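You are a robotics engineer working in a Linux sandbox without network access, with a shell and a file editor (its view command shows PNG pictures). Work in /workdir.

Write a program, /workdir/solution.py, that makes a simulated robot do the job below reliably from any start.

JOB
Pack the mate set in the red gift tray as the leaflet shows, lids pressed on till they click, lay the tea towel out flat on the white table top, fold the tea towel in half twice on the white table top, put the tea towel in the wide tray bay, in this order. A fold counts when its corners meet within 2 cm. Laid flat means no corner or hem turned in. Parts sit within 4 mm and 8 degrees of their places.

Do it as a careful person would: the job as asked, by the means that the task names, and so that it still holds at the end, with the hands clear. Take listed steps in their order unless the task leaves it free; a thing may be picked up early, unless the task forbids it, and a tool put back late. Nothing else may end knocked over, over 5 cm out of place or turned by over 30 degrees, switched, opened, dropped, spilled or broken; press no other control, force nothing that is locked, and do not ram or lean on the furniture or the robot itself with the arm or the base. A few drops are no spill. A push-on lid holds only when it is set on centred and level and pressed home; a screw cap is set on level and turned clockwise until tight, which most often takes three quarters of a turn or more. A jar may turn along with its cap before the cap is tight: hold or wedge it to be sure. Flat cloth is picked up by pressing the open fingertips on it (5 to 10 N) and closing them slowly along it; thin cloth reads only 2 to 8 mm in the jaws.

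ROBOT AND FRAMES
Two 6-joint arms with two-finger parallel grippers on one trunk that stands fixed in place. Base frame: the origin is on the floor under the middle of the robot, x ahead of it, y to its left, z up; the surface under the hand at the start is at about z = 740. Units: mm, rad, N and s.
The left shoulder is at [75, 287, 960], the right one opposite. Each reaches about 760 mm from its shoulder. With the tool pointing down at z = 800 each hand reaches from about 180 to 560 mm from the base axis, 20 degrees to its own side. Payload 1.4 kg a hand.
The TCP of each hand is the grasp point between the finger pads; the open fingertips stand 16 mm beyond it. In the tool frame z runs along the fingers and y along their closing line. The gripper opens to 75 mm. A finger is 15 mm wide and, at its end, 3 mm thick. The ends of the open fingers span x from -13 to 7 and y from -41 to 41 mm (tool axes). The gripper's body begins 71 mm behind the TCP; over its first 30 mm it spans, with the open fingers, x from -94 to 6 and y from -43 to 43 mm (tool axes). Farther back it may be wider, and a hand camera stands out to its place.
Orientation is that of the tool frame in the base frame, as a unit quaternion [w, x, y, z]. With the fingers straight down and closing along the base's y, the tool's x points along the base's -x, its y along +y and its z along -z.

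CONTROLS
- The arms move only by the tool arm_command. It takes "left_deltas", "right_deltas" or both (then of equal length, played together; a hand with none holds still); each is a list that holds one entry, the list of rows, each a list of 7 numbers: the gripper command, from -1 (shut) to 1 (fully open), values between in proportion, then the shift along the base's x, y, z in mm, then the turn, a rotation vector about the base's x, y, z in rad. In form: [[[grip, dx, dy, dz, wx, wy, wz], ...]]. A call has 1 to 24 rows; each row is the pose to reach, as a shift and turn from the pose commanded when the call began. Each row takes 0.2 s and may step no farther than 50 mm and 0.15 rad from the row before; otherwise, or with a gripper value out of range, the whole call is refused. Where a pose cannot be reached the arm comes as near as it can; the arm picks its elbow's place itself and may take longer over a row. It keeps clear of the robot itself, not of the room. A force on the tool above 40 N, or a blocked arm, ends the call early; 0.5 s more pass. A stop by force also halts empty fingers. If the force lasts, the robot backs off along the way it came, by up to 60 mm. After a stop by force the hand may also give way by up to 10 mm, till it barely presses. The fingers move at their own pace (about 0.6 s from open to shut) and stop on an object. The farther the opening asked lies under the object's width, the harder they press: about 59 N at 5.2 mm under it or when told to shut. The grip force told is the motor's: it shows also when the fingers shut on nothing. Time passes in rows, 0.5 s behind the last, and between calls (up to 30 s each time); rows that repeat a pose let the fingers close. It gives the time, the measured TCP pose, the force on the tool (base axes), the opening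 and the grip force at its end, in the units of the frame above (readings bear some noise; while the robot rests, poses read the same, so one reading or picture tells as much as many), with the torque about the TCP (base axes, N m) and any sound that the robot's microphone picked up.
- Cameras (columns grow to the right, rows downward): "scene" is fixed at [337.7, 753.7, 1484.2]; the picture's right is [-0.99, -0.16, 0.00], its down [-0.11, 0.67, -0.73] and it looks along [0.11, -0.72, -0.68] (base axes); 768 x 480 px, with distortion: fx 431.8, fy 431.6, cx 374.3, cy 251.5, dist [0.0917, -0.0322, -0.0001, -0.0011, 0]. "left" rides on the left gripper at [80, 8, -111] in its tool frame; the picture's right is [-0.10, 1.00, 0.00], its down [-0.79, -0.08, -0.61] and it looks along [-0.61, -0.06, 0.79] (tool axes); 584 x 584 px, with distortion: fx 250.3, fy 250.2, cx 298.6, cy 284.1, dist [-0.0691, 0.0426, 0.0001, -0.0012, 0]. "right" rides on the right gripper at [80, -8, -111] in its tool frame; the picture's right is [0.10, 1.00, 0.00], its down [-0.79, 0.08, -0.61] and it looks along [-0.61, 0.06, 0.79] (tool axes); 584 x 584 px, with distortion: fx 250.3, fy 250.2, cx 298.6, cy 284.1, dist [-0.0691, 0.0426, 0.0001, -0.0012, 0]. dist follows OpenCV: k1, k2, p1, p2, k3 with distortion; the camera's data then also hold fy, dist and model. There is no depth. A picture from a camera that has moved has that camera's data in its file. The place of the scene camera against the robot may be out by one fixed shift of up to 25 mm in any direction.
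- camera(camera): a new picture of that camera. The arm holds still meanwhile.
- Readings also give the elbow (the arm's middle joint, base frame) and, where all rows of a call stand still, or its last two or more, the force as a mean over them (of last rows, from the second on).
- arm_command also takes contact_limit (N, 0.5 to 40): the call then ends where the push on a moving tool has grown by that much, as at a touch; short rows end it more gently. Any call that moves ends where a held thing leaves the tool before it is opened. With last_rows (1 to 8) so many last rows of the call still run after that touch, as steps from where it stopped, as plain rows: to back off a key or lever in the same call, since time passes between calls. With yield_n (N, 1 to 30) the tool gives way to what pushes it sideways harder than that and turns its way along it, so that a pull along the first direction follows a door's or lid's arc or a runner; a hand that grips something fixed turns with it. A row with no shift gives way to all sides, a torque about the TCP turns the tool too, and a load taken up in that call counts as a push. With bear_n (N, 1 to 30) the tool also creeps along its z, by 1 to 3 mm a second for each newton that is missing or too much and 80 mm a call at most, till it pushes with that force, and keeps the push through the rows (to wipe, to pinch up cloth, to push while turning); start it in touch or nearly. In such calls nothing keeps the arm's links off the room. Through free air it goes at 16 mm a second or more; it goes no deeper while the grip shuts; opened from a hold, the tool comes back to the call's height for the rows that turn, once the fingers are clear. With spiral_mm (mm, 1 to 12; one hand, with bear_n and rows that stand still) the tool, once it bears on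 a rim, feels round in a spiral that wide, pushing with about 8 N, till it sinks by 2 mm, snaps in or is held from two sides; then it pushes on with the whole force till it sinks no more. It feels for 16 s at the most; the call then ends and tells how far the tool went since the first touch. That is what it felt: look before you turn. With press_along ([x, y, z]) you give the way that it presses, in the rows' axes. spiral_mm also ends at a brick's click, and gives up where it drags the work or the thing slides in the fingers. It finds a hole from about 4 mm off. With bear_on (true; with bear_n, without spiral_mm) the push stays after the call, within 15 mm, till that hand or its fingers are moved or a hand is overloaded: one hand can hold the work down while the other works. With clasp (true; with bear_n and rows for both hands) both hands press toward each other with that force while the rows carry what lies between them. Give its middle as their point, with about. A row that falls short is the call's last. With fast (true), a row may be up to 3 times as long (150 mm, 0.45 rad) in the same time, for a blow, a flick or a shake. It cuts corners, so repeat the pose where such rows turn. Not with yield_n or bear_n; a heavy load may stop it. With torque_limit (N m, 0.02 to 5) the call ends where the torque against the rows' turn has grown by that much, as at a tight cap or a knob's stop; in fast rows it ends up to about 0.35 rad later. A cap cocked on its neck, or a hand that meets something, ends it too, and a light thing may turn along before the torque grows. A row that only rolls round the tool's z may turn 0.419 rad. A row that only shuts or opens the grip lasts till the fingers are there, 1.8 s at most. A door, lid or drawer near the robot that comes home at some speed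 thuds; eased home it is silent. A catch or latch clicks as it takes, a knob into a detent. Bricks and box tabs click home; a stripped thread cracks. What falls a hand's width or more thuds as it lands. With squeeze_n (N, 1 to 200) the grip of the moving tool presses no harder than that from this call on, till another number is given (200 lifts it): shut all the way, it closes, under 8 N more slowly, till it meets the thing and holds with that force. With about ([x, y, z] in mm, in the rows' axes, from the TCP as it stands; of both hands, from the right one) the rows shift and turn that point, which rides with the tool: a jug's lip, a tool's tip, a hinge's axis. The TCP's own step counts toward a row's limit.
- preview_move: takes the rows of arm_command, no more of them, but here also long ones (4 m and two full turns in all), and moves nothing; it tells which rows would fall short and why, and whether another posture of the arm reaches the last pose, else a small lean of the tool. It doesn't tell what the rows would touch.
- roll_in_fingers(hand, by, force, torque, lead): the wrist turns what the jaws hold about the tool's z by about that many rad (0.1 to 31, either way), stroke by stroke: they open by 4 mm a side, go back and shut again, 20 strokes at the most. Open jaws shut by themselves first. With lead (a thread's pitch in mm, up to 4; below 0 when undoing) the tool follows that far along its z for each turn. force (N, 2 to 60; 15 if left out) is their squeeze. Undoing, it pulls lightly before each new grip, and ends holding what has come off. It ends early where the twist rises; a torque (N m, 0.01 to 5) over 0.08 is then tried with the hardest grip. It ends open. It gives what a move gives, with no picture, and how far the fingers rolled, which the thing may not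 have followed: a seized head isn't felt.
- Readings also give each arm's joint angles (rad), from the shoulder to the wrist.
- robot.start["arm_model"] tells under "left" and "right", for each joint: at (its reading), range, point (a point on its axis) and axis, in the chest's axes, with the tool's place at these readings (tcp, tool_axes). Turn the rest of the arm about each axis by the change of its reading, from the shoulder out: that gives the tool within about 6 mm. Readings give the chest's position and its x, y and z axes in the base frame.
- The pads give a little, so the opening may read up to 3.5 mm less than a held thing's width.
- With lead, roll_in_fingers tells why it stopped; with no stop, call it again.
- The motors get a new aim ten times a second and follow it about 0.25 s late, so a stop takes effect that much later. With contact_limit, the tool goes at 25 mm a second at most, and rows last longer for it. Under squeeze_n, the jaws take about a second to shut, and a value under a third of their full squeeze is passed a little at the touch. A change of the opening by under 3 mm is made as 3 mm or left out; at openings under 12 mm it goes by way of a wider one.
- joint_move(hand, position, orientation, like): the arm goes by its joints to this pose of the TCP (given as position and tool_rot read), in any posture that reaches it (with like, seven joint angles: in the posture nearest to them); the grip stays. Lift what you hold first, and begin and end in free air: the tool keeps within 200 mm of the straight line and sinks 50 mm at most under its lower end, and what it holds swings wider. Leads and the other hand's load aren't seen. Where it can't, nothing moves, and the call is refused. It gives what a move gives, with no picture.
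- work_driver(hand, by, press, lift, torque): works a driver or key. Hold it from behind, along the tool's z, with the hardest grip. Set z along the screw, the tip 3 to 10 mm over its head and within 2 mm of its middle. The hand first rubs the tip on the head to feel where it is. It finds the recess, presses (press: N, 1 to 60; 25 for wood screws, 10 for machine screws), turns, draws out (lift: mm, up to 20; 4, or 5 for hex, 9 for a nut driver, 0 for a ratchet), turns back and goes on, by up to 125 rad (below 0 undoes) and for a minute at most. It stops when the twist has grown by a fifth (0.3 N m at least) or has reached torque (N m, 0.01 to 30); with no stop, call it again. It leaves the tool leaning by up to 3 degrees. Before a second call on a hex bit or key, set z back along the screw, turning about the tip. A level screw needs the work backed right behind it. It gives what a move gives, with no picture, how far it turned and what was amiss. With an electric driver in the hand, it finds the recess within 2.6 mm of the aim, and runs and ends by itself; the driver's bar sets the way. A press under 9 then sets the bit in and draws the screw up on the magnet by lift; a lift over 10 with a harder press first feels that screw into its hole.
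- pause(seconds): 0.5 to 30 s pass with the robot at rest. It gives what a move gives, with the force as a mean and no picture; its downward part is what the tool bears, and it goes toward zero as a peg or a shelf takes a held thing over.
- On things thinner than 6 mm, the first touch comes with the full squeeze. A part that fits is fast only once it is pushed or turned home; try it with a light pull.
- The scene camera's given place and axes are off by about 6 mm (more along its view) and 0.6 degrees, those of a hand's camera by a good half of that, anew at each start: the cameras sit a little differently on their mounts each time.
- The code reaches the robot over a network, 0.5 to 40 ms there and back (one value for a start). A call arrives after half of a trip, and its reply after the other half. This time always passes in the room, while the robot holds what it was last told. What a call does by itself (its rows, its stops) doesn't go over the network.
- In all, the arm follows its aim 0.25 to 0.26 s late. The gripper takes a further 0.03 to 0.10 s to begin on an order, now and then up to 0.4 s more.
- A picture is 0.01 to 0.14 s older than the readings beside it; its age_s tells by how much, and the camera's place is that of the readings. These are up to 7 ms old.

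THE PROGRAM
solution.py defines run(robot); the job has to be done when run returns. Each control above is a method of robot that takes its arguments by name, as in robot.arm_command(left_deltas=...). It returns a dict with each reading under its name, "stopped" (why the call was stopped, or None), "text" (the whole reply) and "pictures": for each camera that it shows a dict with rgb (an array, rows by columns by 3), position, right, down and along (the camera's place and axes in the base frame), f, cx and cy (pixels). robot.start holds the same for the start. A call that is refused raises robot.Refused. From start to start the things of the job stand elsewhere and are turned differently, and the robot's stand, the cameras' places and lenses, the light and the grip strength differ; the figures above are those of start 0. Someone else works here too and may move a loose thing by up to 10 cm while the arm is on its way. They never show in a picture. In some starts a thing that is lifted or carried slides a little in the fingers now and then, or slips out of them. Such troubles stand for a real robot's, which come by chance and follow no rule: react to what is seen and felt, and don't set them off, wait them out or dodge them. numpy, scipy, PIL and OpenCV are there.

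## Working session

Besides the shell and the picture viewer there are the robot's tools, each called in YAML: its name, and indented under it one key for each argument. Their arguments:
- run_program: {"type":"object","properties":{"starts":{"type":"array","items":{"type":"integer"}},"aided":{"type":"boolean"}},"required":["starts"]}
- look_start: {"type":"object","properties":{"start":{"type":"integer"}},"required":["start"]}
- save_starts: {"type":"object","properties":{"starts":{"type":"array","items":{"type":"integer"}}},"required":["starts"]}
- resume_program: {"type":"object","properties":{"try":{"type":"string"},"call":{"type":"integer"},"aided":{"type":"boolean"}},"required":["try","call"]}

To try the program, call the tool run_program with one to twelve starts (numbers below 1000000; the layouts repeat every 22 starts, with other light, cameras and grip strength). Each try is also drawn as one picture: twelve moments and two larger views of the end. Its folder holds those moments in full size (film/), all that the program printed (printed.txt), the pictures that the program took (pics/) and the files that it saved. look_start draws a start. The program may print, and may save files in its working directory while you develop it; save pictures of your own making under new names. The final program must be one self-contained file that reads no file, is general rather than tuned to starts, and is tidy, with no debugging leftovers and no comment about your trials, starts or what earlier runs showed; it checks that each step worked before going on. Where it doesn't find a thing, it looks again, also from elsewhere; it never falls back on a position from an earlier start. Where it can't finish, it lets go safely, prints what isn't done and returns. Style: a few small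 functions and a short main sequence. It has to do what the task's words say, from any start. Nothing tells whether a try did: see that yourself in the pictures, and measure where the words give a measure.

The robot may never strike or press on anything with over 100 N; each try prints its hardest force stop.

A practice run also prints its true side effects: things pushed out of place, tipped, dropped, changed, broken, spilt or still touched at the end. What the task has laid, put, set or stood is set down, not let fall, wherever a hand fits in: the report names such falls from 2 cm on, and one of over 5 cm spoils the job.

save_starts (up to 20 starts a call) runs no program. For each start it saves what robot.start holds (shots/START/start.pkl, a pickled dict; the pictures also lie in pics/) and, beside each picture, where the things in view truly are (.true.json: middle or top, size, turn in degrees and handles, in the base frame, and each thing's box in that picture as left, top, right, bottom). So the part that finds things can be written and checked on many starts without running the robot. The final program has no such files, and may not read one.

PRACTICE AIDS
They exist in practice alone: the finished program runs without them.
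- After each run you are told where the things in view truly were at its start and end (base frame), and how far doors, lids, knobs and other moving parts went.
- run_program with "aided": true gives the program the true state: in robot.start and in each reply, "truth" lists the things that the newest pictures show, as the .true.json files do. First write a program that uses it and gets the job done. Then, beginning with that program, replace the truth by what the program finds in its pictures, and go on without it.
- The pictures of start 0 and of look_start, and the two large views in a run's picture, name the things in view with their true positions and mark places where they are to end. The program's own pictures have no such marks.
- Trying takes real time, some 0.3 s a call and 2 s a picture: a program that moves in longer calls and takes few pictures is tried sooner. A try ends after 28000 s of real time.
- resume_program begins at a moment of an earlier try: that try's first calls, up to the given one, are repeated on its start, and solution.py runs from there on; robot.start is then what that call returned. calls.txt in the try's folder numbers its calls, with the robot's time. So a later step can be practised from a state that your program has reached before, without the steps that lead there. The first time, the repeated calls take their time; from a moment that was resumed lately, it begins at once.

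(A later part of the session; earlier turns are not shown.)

```bash
cd /workdir; ls; ls src dev; wc -l src/*.py; cat build.py; cat src/core.py
```

```text
build.py
dev
pics
runs
shots
solution.py
src
start0
v
dev:
c1.py
fing.py
fit1.py
fit2.pkl
fit2.py
fit3.py
g1.py
g2.py
g3.py
kin.py
l1.py
lib0.py
m1.py
m2.py
m3.py
mont.py
off.py
r1.py
r2.py
s1.py
s2.py
s3.py
sc.py
show.py
sum.py
sum2.py
t1.py
t2.py
vis.py
z.py

src:
core.py
debug.py
hands.py
pack.py
parts.py
tray.py
vision.py
x1.py
x2.py
x3.py
x4.py
x5.py
  273 src/core.py
   46 src/debug.py
   51 src/hands.py
  323 src/pack.py
  130 src/parts.py
  127 src/tray.py
  138 src/vision.py
   52 src/x1.py
   70 src/x2.py
   18 src/x3.py
   14 src/x4.py
   67 src/x5.py
 1309 total
import sys
parts=sys.argv[1:]
src=''.join(open(f'src/{p}.py').read() for p in parts)
compile(src,'solution.py','exec')
open('solution.py','w').write(src)
"""Packs the mate set in the gift tray, then spreads, folds and packs the tea towel."""
import cv2
import numpy as np
from scipy.interpolate import CubicSpline
from scipy.ndimage import map_coordinates
from scipy.optimize import least_squares
from scipy.spatial.transform import Rotation

TABLE = 740.0
UP = np.array([0.0, 0.0, 1.0])
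DOWN = np.diag([-1.0, 1.0, -1.0])


class Trouble(Exception):
    """A step could not be done."""


# ---------------------------------------------------------------- geometry

def turn(rotvec):
    return cv2.Rodrigues(np.asarray(rotvec, float))[0]


def turn_vector(matrix):
    return Rotation.from_matrix(matrix).as_rotvec()


def about(axis, angle):
    return turn(np.eye(3)[axis] * angle)


def unit(v):
    v = np.asarray(v, float)
    return v / (np.linalg.norm(v, axis=-1, keepdims=True) + 1e-9)


def length(v):
    return np.linalg.norm(v, axis=-1)


def at(point, z):
    return np.array([point[0], point[1], z], float)


def heading(v):
    return np.degrees(np.arctan2(v[1], v[0]))


def toward(degrees):
    return np.array([np.cos(np.radians(degrees)), np.sin(np.radians(degrees)), 0.0])


def wrap(degrees, period=360):
    return (degrees + period / 2) % period - period / 2


def placed(pose, points):
    """Points of a thing's own frame, for the thing at this pose. A pose is a point and a frame."""
    return pose[0] + np.asarray(points, float) @ pose[1].T


def joined(first, second):
    return placed(first, second[0]), first[1] @ second[1]


def undone(pose):
    return -pose[0] @ pose[1], pose[1].T


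def camera_pose(picture):
    left, _, right = np.linalg.svd(np.transpose([picture["right"], picture["down"], picture["along"]]))
    return np.array(picture["position"], float), left @ right


def facing(yaw, tilt=0.0):
    """Fingers down, camera looking toward `yaw`, fingertips swung forward by `tilt` degrees."""
    return about(2, np.radians(yaw)) @ about(1, -np.radians(tilt)) @ DOWN


# ---------------------------------------------------------------- arms

JOINT_LOW = np.array([-2.4, -1.35, 0.62, -1.45, -1.4, -1.96])
JOINT_HIGH = np.array([2.4, 1.95, 2.75, 1.45, 1.4, 1.96])
STIFFNESS = np.array([50.0, 75, 80, 10, 5, 5]) * 1000  # N mm per rad


def forward(q):
    """Pose of the TCP, from the foot of the arm, at the joint angles q."""
    frame = about(2, q[0])
    point = frame @ [20, 0, 0]
    for angle, link in ((q[1], [0, 0, 264]), (q[2] - np.pi / 2, [245, 0, 60]), (q[3] - np.pi / 2, [0, 0, -74])):
        frame = frame @ about(1, angle)
        point = point + frame @ link
    frame = frame @ about(0, q[4]) @ about(2, -q[5])
    return point + frame @ [-44, 0, -166], frame @ DOWN


def inverse(point, frame):
    """Joint angles for a pose of the TCP; beyond its reach the arm is taken as stretched."""
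    wrist = point - frame @ [44, 0, 166]
    swing = np.arctan2(wrist[1], wrist[0])
    local = about(2, -swing) @ frame
    pitch = np.arctan2(local[0, 2], -local[2, 2])
    out = np.hypot(wrist[0], wrist[1]) - 20 - 74 * np.sin(pitch)
    up = wrist[2] + 74 * np.cos(pitch)
    upper, fore = 264, np.hypot(245, 60)
    bend = np.arccos(np.clip((out ** 2 + up ** 2 - upper ** 2 - fore ** 2) / (2 * upper * fore), -1, 1))
    shoulder = np.arctan2(out, up) - np.arctan2(fore * np.sin(bend), upper + fore * np.cos(bend))
    elbow = bend + np.arctan2(60, 245)
    return np.array([swing, shoulder, elbow, np.pi - pitch - shoulder - elbow,
                     np.arcsin(np.clip(local[1, 2], -1, 1)), np.arctan2(local[1, 0], local[1, 1])])


def friction(q):
    """How far each joint stays behind its command."""
    return np.radians([0.22, max(0.52, 0.0018 * (length(forward(q)[0][:2]) - 40)), 0.48, 0.43, 0.33, 0.33])


def give(q):
    """How far each joint gives way to a push of 1 N from below."""
    return np.array([forward(q + step)[0][2] - forward(q)[0][2] for step in np.eye(6) * 0.001]) * 1000 / STIFFNESS


class Arm:
    """One arm. Its poses are true ones: the readings, corrected by what its camera has seen."""

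    def __init__(self, robot, name):
        self.robot, self.name = robot, name
        self.side = 1 if name == "left" else -1
        self.foot = np.array([60.0, 300.0 * self.side, 960.0])
        self.errors = np.zeros(12)  # joint offsets, shift of the foot, turn of the camera
        self.lens_shift = np.zeros(3)
        self.white = np.full(3, 190.0)
        self.lag = self.lead = self.strain = np.zeros(6)
        self.read(robot.start)
        self.gap = self.opening
        self.mount = joined(undone(self.pose()), camera_pose(robot.start["pictures"][name]))

    def read(self, reply):
        w, x, y, z = reply[self.name + "_tool_rot"]
        self.q = inverse(reply[self.name + "_position"] - self.foot, Rotation.from_quat([x, y, z, w]).as_matrix())
        self.opening = reply[self.name + "_opening"]
        self.force = np.array(reply[self.name + "_wrist_force"], float)

    def pose(self, q=None, errors=None):
        errors = self.errors if errors is None else errors
        point, frame = forward((self.q if q is None else q) + errors[:6])
        return point + self.foot + errors[6:9], frame

    def eye(self, q=None, errors=None):
        """The true pose of the hand's camera."""
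        errors = self.errors if errors is None else errors
        return joined(self.pose(q, errors), (self.mount[0] + self.lens_shift, self.mount[1] @ turn(errors[9:])))

    @property
    def point(self):
        return self.pose()[0]

    @property
    def frame(self):
        return self.pose()[1]

    def joints(self, point, frame):
        return inverse(point - self.foot - self.errors[6:9], frame) - self.errors[:6]

    def reaches(self, point, frame, margin=0.0):
        q = self.joints(point, frame)
        return bool(np.all(q > JOINT_LOW + margin) and np.all(q < JOINT_HIGH - margin))

    def bearing(self, point):
        return heading(np.asarray(point)[:2] - self.foot[:2])

    def leaned(self, point, frame):
        """The frame, swung outward just far enough for the arm to reach the point."""
        axis = toward(self.bearing(point) - 90)
        for angle in range(0, 100, 2):
            swung = turn(axis * np.radians(angle)) @ frame
            if self.reaches(point, swung):
                return swung
        raise Trouble(f"the {self.name} hand cannot reach {np.round(point)}")

    def commands(self, poses, pushes):
        """Joint angles to command for these true poses and downward pushes, each joint led by its friction."""
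        q, lag, result = self.q + self.strain, self.lag - self.strain, []
        for pose, push in zip(poses, pushes):
            goal = self.joints(*pose)
            self.strain = -push * give(goal) if push else np.zeros(6)
            lag = np.clip(lag + 8 * (goal + self.strain - q), -friction(goal), friction(goal))
            q = goal + self.strain
            result.append(q + lag)
        self.lead = lag
        return result

    def follow(self, reply, command, touching):
        """Takes in a reply and keeps track of how far the command leads each joint."""
        self.read(reply)
        self.lag, band = command - self.q, friction(self.q)
        if reply["stopped"] or not touching:
            self.lag = np.where(np.abs(self.lead) > 0.95 * band, self.lead, np.clip(self.lag, -band, band))
            self.strain = np.zeros(6)


def between(start, end, share):
    """The pose that lies this share of the way from one pose to another."""
    return (start[0] + (end[0] - start[0]) * share,
            turn(turn_vector(end[1] @ start[1].T) * share) @ start[1])


def in_rows(paths, step):
    """Cuts paths of equally many poses into rows that are no longer than `step`."""
    here = {arm: arm.pose() for arm in paths}
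    rows = {arm: [] for arm in paths}
    for index in range(len(next(iter(paths.values())))):
        count = max(max(length(path[index][0] - here[arm][0]) / step,
                        length(turn_vector(path[index][1] @ here[arm][1].T)) / 0.1) for arm, path in paths.items())
        count = max(1, int(np.ceil(count)))
        for arm, path in paths.items():
            for k in range(1, count + 1):
                point, frame = between(here[arm], path[index], k / count)
                rows[arm].append((point, frame if arm.reaches(point, frame, -0.05) else arm.leaned(point, frame)))
            here[arm] = path[index]
    return rows


def play(rows, gaps=None, pushes=None, **options):
    """Sends rows of true poses, optionally with finger gaps and downward pushes, in as many calls as it takes."""
    count = len(next(iter(rows.values())))
    touching, pushes = pushes is not None, np.zeros(count) + (0 if pushes is None else pushes)
    for first in range(0, count, 24):
        deltas, last = {}, {}
        for arm, poses in rows.items():
            origin = previous = forward(arm.q + arm.lag)
            deltas[arm.name + "_deltas"] = [lines := []]
            for k, command in enumerate(arm.commands(poses[first:first + 24], pushes[first:])):
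                pose = forward(command)
                size = max(length(pose[0] - previous[0]) / 49, length(turn_vector(pose[1] @ previous[1].T)) / 0.145)
                previous = pose = between(previous, pose, 1 / max(size, 1))
                arm.gap = gaps[arm][first + k] if gaps and arm in gaps else arm.gap
                lines.append([float(v) for v in (np.clip(arm.gap / 37.5 - 1, -1, 1), *(pose[0] - origin[0]),
                                                 *turn_vector(pose[1] @ origin[1].T))])
            last[arm] = inverse(*previous)
        reply = arm.robot.arm_command(**deltas, **options)
        for arm in rows:
            arm.follow(reply, last[arm], touching)
        note(reply, rows, first, options)  #D
        if reply["stopped"]:
            break
    return reply


def travel(paths, step=35.0, within=8.0, **options):
    """Moves one or both hands along their paths, and makes up for a miss at the end."""
    for _ in range(4):
        reply = play({arm: rows + rows[-1:] for arm, rows in in_rows(paths, step).items()}, **options)
        paths = {arm: path[-1:] for arm, path in paths.items()}
        if reply["stopped"] or all(length(arm.point - path[0][0]) < within for arm, path in paths.items()):
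            break
    return reply


def move(arm, point, frame=None, **options):
    return travel({arm: [(np.asarray(point, float), arm.frame if frame is None else frame)]}, **options)


def fingers(gaps, rows=3, **options):
    """Takes the fingers of one or both hands to these gaps while the hands hold still."""
    return play({arm: [arm.pose()] * (rows + 1) for arm in gaps},
                {arm: [*np.linspace(arm.gap, gap, rows + 1)[1:], gap] for arm, gap in gaps.items()}, **options)


def ease(*arms):
    """Takes the push off hands that press on something."""
    return play({arm: [arm.pose()] * 4 for arm in arms}, pushes=0)
```

```bash
cd /workdir; cat src/vision.py src/tray.py
```

```text
# ---------------------------------------------------------------- pictures

FINGER_INSIDE = np.array([[-6.0, 0, 15.7], [-31, 0, -19.3]])
FINGER_OUTSIDE = np.array([[6.0, 3.4, 11.9], [6, 7.4, -10.6], [6, 17.8, -35.2]])


def finger_edges(side, opening):
    """The inner and the outer edge of a finger as the camera sees them, in the tool's frame."""
    return [(edge + [0, opening / 2, 0]) * [1, side, 1] for edge in (FINGER_INSIDE, FINGER_OUTSIDE)]


class View:
    """A picture of a hand's camera. The table is about 1 in `rgb`; r, g and b are the logarithms."""

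    def __init__(self, arm):
        reply = arm.robot.camera(camera=arm.name)
        picture = reply["pictures"][arm.name]
        point, frame = joined(camera_pose(picture), undone(arm.mount))
        arm.q = inverse(point - arm.foot, frame)
        keep(reply, arm.name, arm)  #D
        self.arm, self.q, self.eye, self.hand = arm, arm.q, arm.eye(), arm.pose()
        self.lens = np.array([[picture["f"], 0, picture["cx"]], [0, picture["fy"], picture["cy"]], [0, 0, 1]])
        self.distortion = np.array(picture["dist"], float)
        self.rgb = cv2.GaussianBlur(np.array(picture["rgb"], np.float32), (0, 0), 0.8) / np.float32(arm.white)
        self.r, self.g, self.b = np.moveaxis(np.log(self.rgb + 0.02), 2, 0)
        self.free = self.beside_hand()

    def beside_hand(self):
        """Mask of the pixels that the hand does not cover."""
        covered = np.zeros(self.r.shape, np.uint8)
        for side in (1, -1):
            inside, outside = finger_edges(side, self.arm.opening)
            root = [outside[-1] + (outside[-1] - outside[-2]) * 1.2, inside[-1] + [0, 0, -20]]
            shape = self.project(placed(self.hand, np.vstack([inside[::-1], outside, root])))
            cv2.fillPoly(covered, [np.int32(shape)], 1)
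        covered = cv2.dilate(covered, np.ones((7, 7)))
        covered[366:, 90:500] = covered[430:] = 1
        return np.pad(1 - covered[3:-3, 3:-3], 3)

    def project(self, points):
        local = placed(undone(self.eye), points)
        flat = local[..., :2] / np.maximum(local[..., 2:], 1.0)
        square = np.minimum((flat ** 2).sum(-1, keepdims=True), 4)
        k1, k2, p1, p2, _ = self.distortion
        bent = flat * (1 + k1 * square + k2 * square ** 2 + 2 * (flat @ [[p2], [p1]])) + square * [p2, p1]
        return bent * self.lens.diagonal()[:2] + self.lens[:2, 2]

    def ground(self, pixels, z=TABLE):
        """The points at height z that these pixels show."""
        flat = cv2.undistortPoints(np.array(pixels, float).reshape(-1, 1, 2), self.lens, self.distortion)[:, 0]
        rays = np.c_[flat, np.ones(len(flat))] @ self.eye[1].T
        return self.eye[0] + rays * (z - self.eye[0][2]) / np.minimum(rays[:, 2:], -0.05)

    def tint(self, weights):
        return weights[0] * self.r + weights[1] * self.g + weights[2] * self.b

    def hide(self, points):
        """Leaves out the part of the picture that the hull of these points covers."""
        ahead = points[placed(undone(self.eye), points)[:, 2] > 15]
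        if len(ahead):
            cv2.fillConvexPoly(self.free, cv2.convexHull(np.int32(self.project(ahead))), 0)

    def shows(self, points):
        return sample(self.free, self.project(points), 0) > 0


def sample(layer, pixels, order=1):
    return map_coordinates(layer, [pixels[..., 1], pixels[..., 0]], order=order)


def ramp(value, low, high):
    return np.clip((value - low) / (high - low), 0, 1)


def line(start, end, count):
    return np.linspace(start, end, count, dtype=float)


def circle(centre, radius, start=0, end=350, count=36):
    angles = np.radians(np.linspace(start, end, count))
    return centre + radius * np.c_[np.cos(angles), np.sin(angles), 0 * angles]


def find_edge(view, points, layer, reach):
    """Looks across a curve for the step at which the layer rises toward the curve's left."""
    pixels = view.project(points)
    normals = unit(np.gradient(pixels, axis=0)[:, ::-1] * [1, -1])
    offsets = np.arange(-reach - 1.5, reach + 1.51, 0.5)
    across = pixels[:, None] + normals[:, None] * offsets[:, None]
    values, free = sample(layer, across), sample(view.free, across, 0)
    colours = np.dstack([sample(view.rgb[..., channel], across) for channel in range(3)])
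    rise = (values[:, 4:] - values[:, :-4]) * free[:, 4:] * free[:, :-4]
    change = length(colours[:, 4:] - colours[:, :-4])
    near = np.abs(np.arange(rise.shape[1]) - rise.argmax(1)[:, None]) <= 2
    best, each = (change * near)[:, 1:-1].argmax(1) + 1, np.arange(len(points))
    before, peak, after = (change[each, best + k] for k in (-1, 0, 1))
    offset = offsets[best + 2] + np.clip((after - before) / (4 * (2 * peak - before - after) + 1e-9), -0.25, 0.25)
    good = (rise[each, best] > 0.1) & (free[each, best - 1] * free[each, best + 5] > 0) & view.shows(points)
    return pixels + normals * offset[:, None], normals * good[:, None]


def fit(views, outline, guess, spread, reaches=(8, 4, 2)):
    """Moves a thing's pose until its outline lies on the edges in the pictures.

    `outline(view, eye)` gives curves in the thing's own frame, each with the layer to look in.
    `spread` tells how far the pose may be from the guess: three shifts in mm and three turns in degrees.
    Returns the pose and the share of the outline that was found."""
    def pose_for(x):
        return joined(guess, ((x * spread)[:3], turn(np.radians(x * spread)[3:])))

    def misses(x):
        pose = pose_for(x)
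        return np.concatenate([((view.project(placed(pose, points)) - pixels) * normals).sum(1)
                               for view, points, pixels, normals in found] + [2 * x])

    x = np.zeros(6)
    for reach in reaches:
        pose, found = pose_for(x), []
        for view in views:
            curves = outline(view, placed(undone(pose), view.eye[0]))
            edges = [(points, *find_edge(view, placed(pose, points), layer, reach)) for points, layer in curves]
            found.append((view, *map(np.vstack, zip(*edges))))
        x = least_squares(misses, x, loss="soft_l1", f_scale=max(0.4, reach / 8), max_nfev=12).x
    hit = np.concatenate([normals.any(1) for *_, normals in found]) & (np.abs(misses(x)[:-6]) < 1.2)
    shown = sum(view.shows(placed(pose, points)).sum() for view, points, *_ in found)
    FITS.append((found, hit))  #D
    return pose_for(x), hit.sum() / max(shown, min(len(hit) * 0.6, 100))


def largest_patch(mask):
    count, labels, stats, _ = cv2.connectedComponentsWithStats(np.uint8(mask), connectivity=4)
    return labels == 1 + stats[1:, 4].argmax() if count > 1 else labels > 0


def pixels_of(mask):
    return np.argwhere(mask)[:, ::-1]


# ---------------------------------------------------------------- the tray, and the arms' errors

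TRAY_HALF = np.array([150.0, 212.5, 0.0])
TRAY_CORNERS = TRAY_HALF * [[1, 1, 0], [-1, 1, 0], [-1, -1, 0], [1, -1, 0]]
TRAY_FLOOR, TRAY_RIM, RING_TOP, CLIP_TOP = 5.0, 30.5, 26.2, 32.8
RINGS = {"green": (95, -82), "pink": (95, -166), "orange": (5, -82), "cup": (5, -166)}
RING_SIZE = 33.2, 28.2
CLIPS = [(-90, -90.2), (-90, -165.2)]
TRAY_LOOKS = {"right": [(-70, 0, 250, 0, 0), (-30, 20, 230, -85, 0), (-50, 10, 230, -30, 10), (-20, -40, 220, 35, 12),
                        (-10, -20, 260, 5, 15)],
              "left": [(-30, 250, 220, -75, 22), (-50, 200, 210, -50, 20), (30, 210, 190, -100, 22), (0, 160, 220, -75, 20),
                       (20, 280, 240, -85, 30)]}
BAY = np.array([0.0, 89.0, TRAY_FLOOR])


def tray_red(view):
    return (view.r - view.g > 0.55) & (view.g - view.b < 0.22) & (view.g - view.b > -0.4) & (view.free > 0)


def tray_sides(eye, layer):
    """The tray's silhouette: the foot of the sides that face the eye, the rim of the others."""
    curves = []
    for start, end in zip(TRAY_CORNERS, np.roll(TRAY_CORNERS, -1, 0)):
        middle = (start + end) / 2
        height = 1 if (eye - middle) @ middle > 0 else TRAY_RIM
        curves.append((line(start, end, 42)[1:-1] + height * UP, layer))
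    return curves


def tray_outline(view, eye):
    bright, red = view.rgb[..., 1] * 1.5, view.r - view.g
    curves = tray_sides(eye, red)
    for ring in RINGS.values():
        front, top = heading(eye[:2] - ring), at(ring, RING_TOP)
        curves += [(circle(top, RING_SIZE[0]), bright), (circle(top, RING_SIZE[1])[::-1], bright),
                   (circle(at(ring, TRAY_FLOOR), RING_SIZE[0], front - 60, front + 60, 10), -red)]
    for clip in CLIPS:
        for side in (1, -1):
            for start, end in (([15.8, -1.5], [15.8, 1.5]), ([12, 4.2], [9, 4.2]), ([9, -4.2], [12, -4.2])):
                curves.append((at(clip, CLIP_TOP) + side * line(at(start, 0), at(end, 0), 2), bright))
    return curves


def find_tray(view, near, least=0.65):
    """The tray's pose from a picture that shows most of it within a hand's length of this point, or None."""
    steps = np.arange(-400, 401, 5.0)
    spots = np.stack(np.meshgrid(steps, steps, [0], indexing="ij"), -1)[:, :, 0]
    red = sample((tray_red(view) - 0.4) * view.free, view.project(at(near, TABLE + 25) + spots)).astype(np.float32)
    best = []
    for yaw in np.radians(np.arange(-24, 25, 4)):
        beyond = (np.abs(spots[26:-26, 26:-26] @ about(2, yaw)) - TRAY_HALF)[..., :2].max(-1)
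        score = cv2.matchTemplate(red, np.float32(np.where(beyond < 0, 1, -1.0 * (beyond < 35))), cv2.TM_CCORR)
        best.append((score.max(), yaw, steps[54 + np.array(np.unravel_index(score.argmax(), score.shape))]))
    _, yaw, shift = max(best, key=lambda entry: entry[0])
    spread, smooth = [30, 30, 20, 5, 5, 5], cv2.blur(np.float32(tray_red(view)), (5, 5))
    guess = at(near[:2] + shift, TABLE), about(2, yaw)
    guess, _ = fit([view], lambda _, eye: tray_sides(eye, smooth), guess, spread, (24, 12))
    pose, share = fit([view], tray_outline, guess, spread, (10, 6, 3, 2))
    return pose if share > least else None


def finger_outline(view, _):
    dark, curves = -2 * view.rgb[..., 0], []
    for side in (1, -1):
        inside, outside = finger_edges(side, view.arm.opening)
        for points in (line(*inside[::-1], 12), line(*outside[:2], 10)[1:-1], line(*outside[1:], 8)[1:]):
            curves.append((points[::-side], dark))
    return curves


def calibrate_camera(arm, views):
    """Finds the camera's place from where it sees the fingers, and its white from the table."""
    shifts, whites = [], []
    for view in views:
        free, view.free = view.free, np.ones_like(view.free)
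        pose, share = fit([view], finger_outline, view.hand, [4, 4, 4, 0.5, 0.5, 0.5], (10, 4, 2))
        view.free = free
        shifts += [placed(undone(view.hand), pose[0])] * int(1 + 10 * share ** 4)
        pale = view.rgb[(view.rgb.max(2) < 1.22 * view.rgb.min(2)) & (free > 0) & (view.rgb.max(2) < 1.3)]
        whites.append(pale[pale[:, 1] > np.percentile(pale[:, 1], 50)])
    arm.lens_shift = arm.lens_shift - np.median(shifts, 0)
    arm.white = arm.white * np.median(np.vstack(whites), 0)


def calibrate_arm(arm, sightings, tray):
    """Finds the arm's errors, and the tray's pose unless given, from (joint angles, tray as the camera saw it)."""
    spread = np.r_[np.radians([1, 1, 1, 3, 3, 3]), 10, 10, 10, np.radians([0.4] * 3)]

    def tray_for(x):
        return tray or (at(x[12:14] * 300, TABLE), about(2, x[14] / 10))

    def misses(x):
        return np.array([(placed(joined(arm.eye(q, x[:12] * spread), seen), TRAY_CORNERS)
                          - placed(tray_for(x), TRAY_CORNERS)).ravel() for q, seen in sightings])

    x, scatter = np.zeros(15), np.full((len(sightings), 1), 10.0)
    for _ in range(4):
        x = least_squares(lambda x: np.r_[(misses(x) / scatter).ravel(), x], x).x
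        scatter = 2.5 + (misses(x) ** 2).mean(1, keepdims=True) / 2.5
    arm.errors = x[:12] * spread
    return tray_for(x), np.abs(misses(x)).max(1)


def look_from(arm, point, yaw, tilt):
    move(arm, point, arm.leaned(point, facing(yaw, tilt)), step=45, within=30)
    return View(arm)


def calibrate(arm, tray=None):
    """Looks at the tray from several sides and learns the arm's errors from it. Returns the tray's pose."""
    centre = tray[0] if tray else np.array([330.0, -340.0, TABLE])
    views, sightings = [], []
    for *offset, yaw, tilt in TRAY_LOOKS[arm.name] * 2:
        views.append(look_from(arm, centre + offset, yaw, tilt))
        seen = find_tray(views[-1], centre)
        say('tray', seen and seen[0], FITS[-1][1].sum() if FITS else '')  #D
        if seen:
            sightings.append((views[-1].q, joined(undone(views[-1].eye), seen)))
            centre = calibrate_arm(arm, sightings, tray)[0][0]
        if len(sightings) == 4:
            calibrate_camera(arm, views)
            found, misses = calibrate_arm(arm, sightings, tray)
            say('cal', found[0], np.degrees(arm.errors[:6]), arm.errors[6:9], arm.lens_shift, misses)  #D
            return found
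    raise Trouble(f"the {arm.name} camera does not find the tray")
```

```bash
cd /workdir; cat src/hands.py src/debug.py src/x5.py src/x4.py
```

```text
# ---------------------------------------------------------------- handling cloth

TOWEL = np.array([460.0, 345.0])


def tip_at(point, frame):
    """The hand's pose with its fingertips at this point."""
    return point - frame @ [7 * np.clip(-12 * frame[2, 0], -1, 1), 0, 16], frame


def tips(arm):
    return 2 * arm.point - tip_at(arm.point, arm.frame)[0]


def upright(arm, points, yaw, least=0):
    """The steepest frame with level fingertips and this yaw in which the hand reaches all these points."""
    for tilt in range(least, 66, 3):
        if all(arm.reaches(*tip_at(at(point, TABLE + z), facing(yaw, tilt)), 0.04) for point in points for z in (0, 60)):
            return facing(yaw, tilt)
    raise Trouble(f"the {arm.name} hand cannot reach the towel")


def sweep(paths, frames, step=30.0, within=12.0):
    """Takes the fingertips along these points; the hands lean away from the given frames only as reach demands."""
    def pose(arm, point):
        return tip_at(point, arm.leaned(point + 12 * UP, frames[arm]))

    return travel({arm: [pose(arm, np.array(point, float)) for point in points] for arm, points in paths.items()}, step, within)


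def pinch(spots, gap=36, push=7.0):
    """Presses the open fingertips on the cloth, closes them along it and lifts a little. Tells which hands hold it."""
    for arm in spots:
        arm.gap = gap
    frames = {arm: frame for arm, (_, frame) in spots.items()}
    height = TABLE + 100
    sweep({arm: [at(tips(arm), max(height, tips(arm)[2])), at(point, height), at(point, TABLE + 25)]
           for arm, (point, _) in spots.items()}, frames, 40, 4)
    heights = [16, 8, 2] + [0] * 16 + [6, 14]
    pushes = np.r_[0, 0, 0, 0.3, 0.7, [1] * 12, 0.5, 0, 0, 0] * push
    gaps = np.r_[[gap] * 6, np.linspace(gap, 0, 8), [0] * 7]
    play({arm: [tip_at(at(point, TABLE + z), frame) for z in heights] for arm, (point, frame) in spots.items()},
         {arm: gaps for arm in spots}, pushes)
    return [arm for arm in spots if arm.opening > 0.7]


def release(arms, gap=30):
    fingers({arm: gap for arm in arms})
    travel({arm: [(arm.point + 70 * UP, arm.leaned(arm.point + 70 * UP, arm.frame))] for arm in arms}, 20, 30)


import pickle, time, traceback
np.set_printoptions(precision=1, suppress=True, linewidth=200)
LOG = open("log.txt", "w")
PICS = []
FITS = []
SCORE = [0, 0]
TRUTH = {}
T0 = time.time()
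def say(*a):
    print(*a, file=LOG, flush=True)
def note(reply, rows, first, options):
    for arm, poses in rows.items():
        p, R = poses[min(first + 23, len(poses) - 1)]
        say(f"  t{reply['time_s']:.1f} r{time.time()-T0:.0f} {arm.name[0]} n{len(poses)}", p, 'e', arm.point - p, np.degrees(turn_vector(arm.frame @ R.T)), 'F', arm.force, 'op', arm.opening, options or '', reply['stopped'] or '')
    extra = [l for l in reply['text'].split('\n') if not l.startswith(('left_', 'right_', 'chest', 'time_s')) and 'joints allow' not in l]
    extra = [l[:110] for l in extra if 'stops so far' not in l]
    if extra: say('    >>', extra)
TAG = ['']
def keep(reply, name, arm=None, tag=''):
    tag = tag or TAG[0]; del FITS[:]
    p = reply['pictures'][name]
    for t in reply.get('truth') or []: TRUTH[t['name']] = t
    PICS.append(dict(cam=name, tag=tag, taken=reply.get('taken'), pic={k: (cv2.imencode('.png', np.array(p[k]))[1] if k == 'rgb' else p[k]) for k in p.keys()}, truth=reply.get('truth'),
        arm=arm and {k: v for k, v in arm.__dict__.items() if k != 'robot'}))
    t = TRUTH.get('tea towel')
    say('PIC', len(PICS) - 1, name, tag, *((np.array(t['own_corners']).astype(int).tolist(), t['lies_open'], t['top_z']) if t and (tag.startswith('T') or name == 'scene') else ()))
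def shot(robot, name, arm=None, tag='T'):
    keep(robot.camera(camera=name), name, arm, tag)
def corners():
    return np.array(TRUTH['tea towel']['own_corners'])
def run(robot):
    try:
        main(robot)
    except Exception:
        say(traceback.format_exc()); print(traceback.format_exc()[-150:])
    pickle.dump(PICS, open('log.pkl', 'wb'))
NAMES = {("tin", "green"): "green yerba tin", ("tin", "pink"): "pink sugar tin", ("tin", "orange"): "orange coffee tin", ("cup", "cup"): "wooden mate cup",
         ("lid", "green"): "green tin lid", ("lid", "pink"): "pink tin lid", ("lid", "orange"): "orange tin lid", "straw": "steel drinking straw"}
def true_miss(key):
    if NAMES[key] not in TRUTH: return ''
    t, tr = TRUTH[NAMES[key]], TRUTH['red gift tray']
    P = at(tr['centre'], 740), about(2, np.radians(wrap(tr['yaw'], 90)))
    goal = STRAW_SEAT[0] if key == 'straw' else at(RINGS[key[1]], SEAT_HEIGHTS[key[0]] + HEIGHTS[key[0]] / 2)
    return f"TRUE {placed(P, goal) - t['centre']} tilt {t['tilt']} tray {tr['centre'][:2]} {tr['yaw']}"


def main(robot):
    L, R = Arm(robot, 'left'), Arm(robot, 'right')
    TAG[0] = 'cal'
    tray = calibrate(R)
    move(R, [330, -580, 1000], facing(-30, 10))
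    calibrate(L, tray)
    ct = np.array(TRUTH['red gift tray']['centre'], float); d = tray[0] - at(ct, TABLE)
    C = lambda: corners() + d
    def S(tag): shot(robot, 'scene', None, tag)
    def V(a, tag): TAG[0] = 'T ' + tag; return View(a)
    def look(tag, both=True):
        sweep({L: [[380, y0 + 350, 1000]], R: [[380, y0 + 30, 1000]]}, {L: facing(-15), R: facing(30)}, 45, 40)
        V(L, tag); V(R, tag); S(tag)
    y0 = tray[0][1] + 212 + 50; x0 = tray[0][0] - 110
    TAG[0] = 'T start'
    look_from(L, np.array([420, 200, 980.]), 0, 0); look_from(L, np.array([360, 170, 960.]), -80, 0); S('start')
    move(L, [400, 420, 950], facing(0, 10), step=45, within=40)
    c = C(); u = unit(c[1] - c[3]); p3 = c[3] + 18 * u
    FR = upright(R, [p3], 75)
    move(R, [380, -150, 950], facing(40, 5), step=45, within=40)
    pinch({R: (p3, FR)}); V(R, 'pinched')
    sweep({R: [at(p3, 790), [330, y0 - 20, 800]]}, {R: facing(50)}); S('drag')
    c = C(); p1 = c[1] - 18 * u; FL = upright(L, [p1], heading(u))
    pinch({L: (p1, FL)}); V(L, 'pinched')
    Y = {L: facing(20), R: facing(50)}
    sweep({L: [[450, y0 + 350, 900], [420, y0 + 510, 1060]], R: [[380, y0 - 20, 900], [420, y0 - 20, 1060]]}, Y); S('diag up')
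    sweep({L: [[x0 + 330, y0 + 510, 1030]], R: [[x0 + 330, y0 - 20, 1030]]}, Y)
    way = [(x0 + 260, 930), (x0 + 160, 830), (x0 + 50, 760)]
    sweep({L: [[x, y0 + 510, z] for x, z in way], R: [[x, y0 - 20, z] for x, z in way]}, {L: facing(50), R: facing(50)}, 25); S('diag down')
    release([R]); TAG[0] = 'T tips'; look_from(R, np.array([x0 + 230, y0 + 150, 980]), 45, 0); S('tips')
    c = C(); u = unit(c[0] - (c[1] + c[3]) / 2); p0 = c[0] - 22 * u
    pinch({R: (p0, upright(R, [p0], 45))}); V(R, 'pinched')
    W = 430; yr, yl = y0 + 15, y0 + 15 + W
    Y = {L: facing(20), R: facing(45)}
    sweep({L: [[330, yl + 50, 900], [420, yl, 1115]], R: [at(p0 - [30, 40, 0], 900), [420, yr, 1115]]}, Y); S('edge up')
    sweep({L: [[x0 + 335, yl, 1095]], R: [[x0 + 335, yr, 1095]]}, Y)
    way = [(x0 + 265, 980), (x0 + 140, 840), (x0 + 45, 765), (x0 + 20, 750)]
    sweep({L: [[x, yl, z] for x, z in way], R: [[x, yr, z] for x, z in way]}, {L: facing(70), R: facing(70)}, 25); S('edge down')
    release([L, R]); look('flat')
    c = C(); near = sorted(np.argsort(c[:, 0])[:2], key=lambda i: -c[i, 1]); far = sorted(np.argsort(c[:, 0])[2:], key=lambda i: -c[i, 1])
    ex = unit(at(c[far].mean(0) - c[near].mean(0), 0)); ey = np.cross(UP, ex)
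    variant = int(ct[1] // 50) % 2; inset = (8, 20)[variant]; say('variant', variant)
    P = {a: c[i] + inset * ex - s * 14 * ey for a, i, s in ((L, near[0], 1), (R, near[1], -1))}
    G = {a: c[i] - inset * ex - s * 14 * ey for a, i, s in ((L, far[0], 1), (R, far[1], -1))}
    F = {L: upright(L, [P[L]], heading(ex) + 90 if P[L][1] > 310 else heading(ex) - 90), R: upright(R, [P[R]], heading(ex) + 90)}
    pinch({a: (P[a], F[a]) for a in P}); V(L, 'pinched'); V(R, 'pinched')
    arc = [(.08, 50), (.25, 105), (.5, 130), (.75, 95), (.93, 40), (1, 10)]
    sweep({a: [at(P[a] + (G[a] - P[a]) * s, TABLE + z) for s, z in arc] for a in P}, F, 20, 4); S('fold1 held'); V(R, 'fold1 held')
    release([L, R]); look('fold1')
    c = C(); a_l, a_r = (c[near[0]] + c[far[0]]) / 2, (c[near[1]] + c[far[1]]) / 2
    p = a_l - 84 * ex - (5, 16)[variant] * ey; g = a_r - 84 * ex + (5, 16)[variant] * ey
    move(R, [350, -350, 980], facing(10, 5), step=45, within=40)
    FL = upright(L, [p, g], heading(ex))
    pinch({L: (p, FL)}, gap=44); V(L, 'pinched')
    arc = [(.08, 60), (.25, 130), (.5, 160), (.75, 115), (.93, 45), (1, 14)]
    sweep({L: [at(p + (g - p) * s, TABLE + z) for s, z in arc]}, {L: FL}, 20, 4); S('fold2 held')
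    release([L]); look('fold2')
    move(L, [380, 430, 980], facing(0, 5), step=45, within=40)
    p = (p + g) / 2 - (10, 22)[variant] * ey; FR = upright(R, [p], heading(ex))
    pinch({R: (p, FR)}, gap=50); V(R, 'pinched')
    bay = placed(tray, BAY)
    sweep({R: [at(p - 60 * ey, 860), at(p - 120 * ey, 1010)]}, {R: FR}, 25); S('carry')
    FB = facing(90)
    sweep({R: [at(bay + [110, 0, 0], 1000), at(bay + [100, 0, 0], 960), at(bay, 840), at(bay - [95, 0, 0], 765)]}, {R: FB}, 25); S('bay held')
    release([R]); TAG[0] = 'T bay'; look_from(R, bay + [40, 0, 230], 0, 0); S('bay')


def main(robot):
    L, R = Arm(robot, 'left'), Arm(robot, 'right')
    TAG[0] = 'cal'
    bench = Bench(R, calibrate(R))
    move(L, [330, 250, 1020], facing(0, 10))
    TAG[0] = 'survey'
    pack_set(bench)
    TAG[0] = 'end'
    look_from(R, bench.tray[0] + [-50, -60, 240], 0, 0)
    TAG[0] = 'leaflet'
    look_from(R, np.array([500, -100, 960.]), 15, 65)
    look_from(R, np.array([540, -60, 930.]), 15, 60)
```

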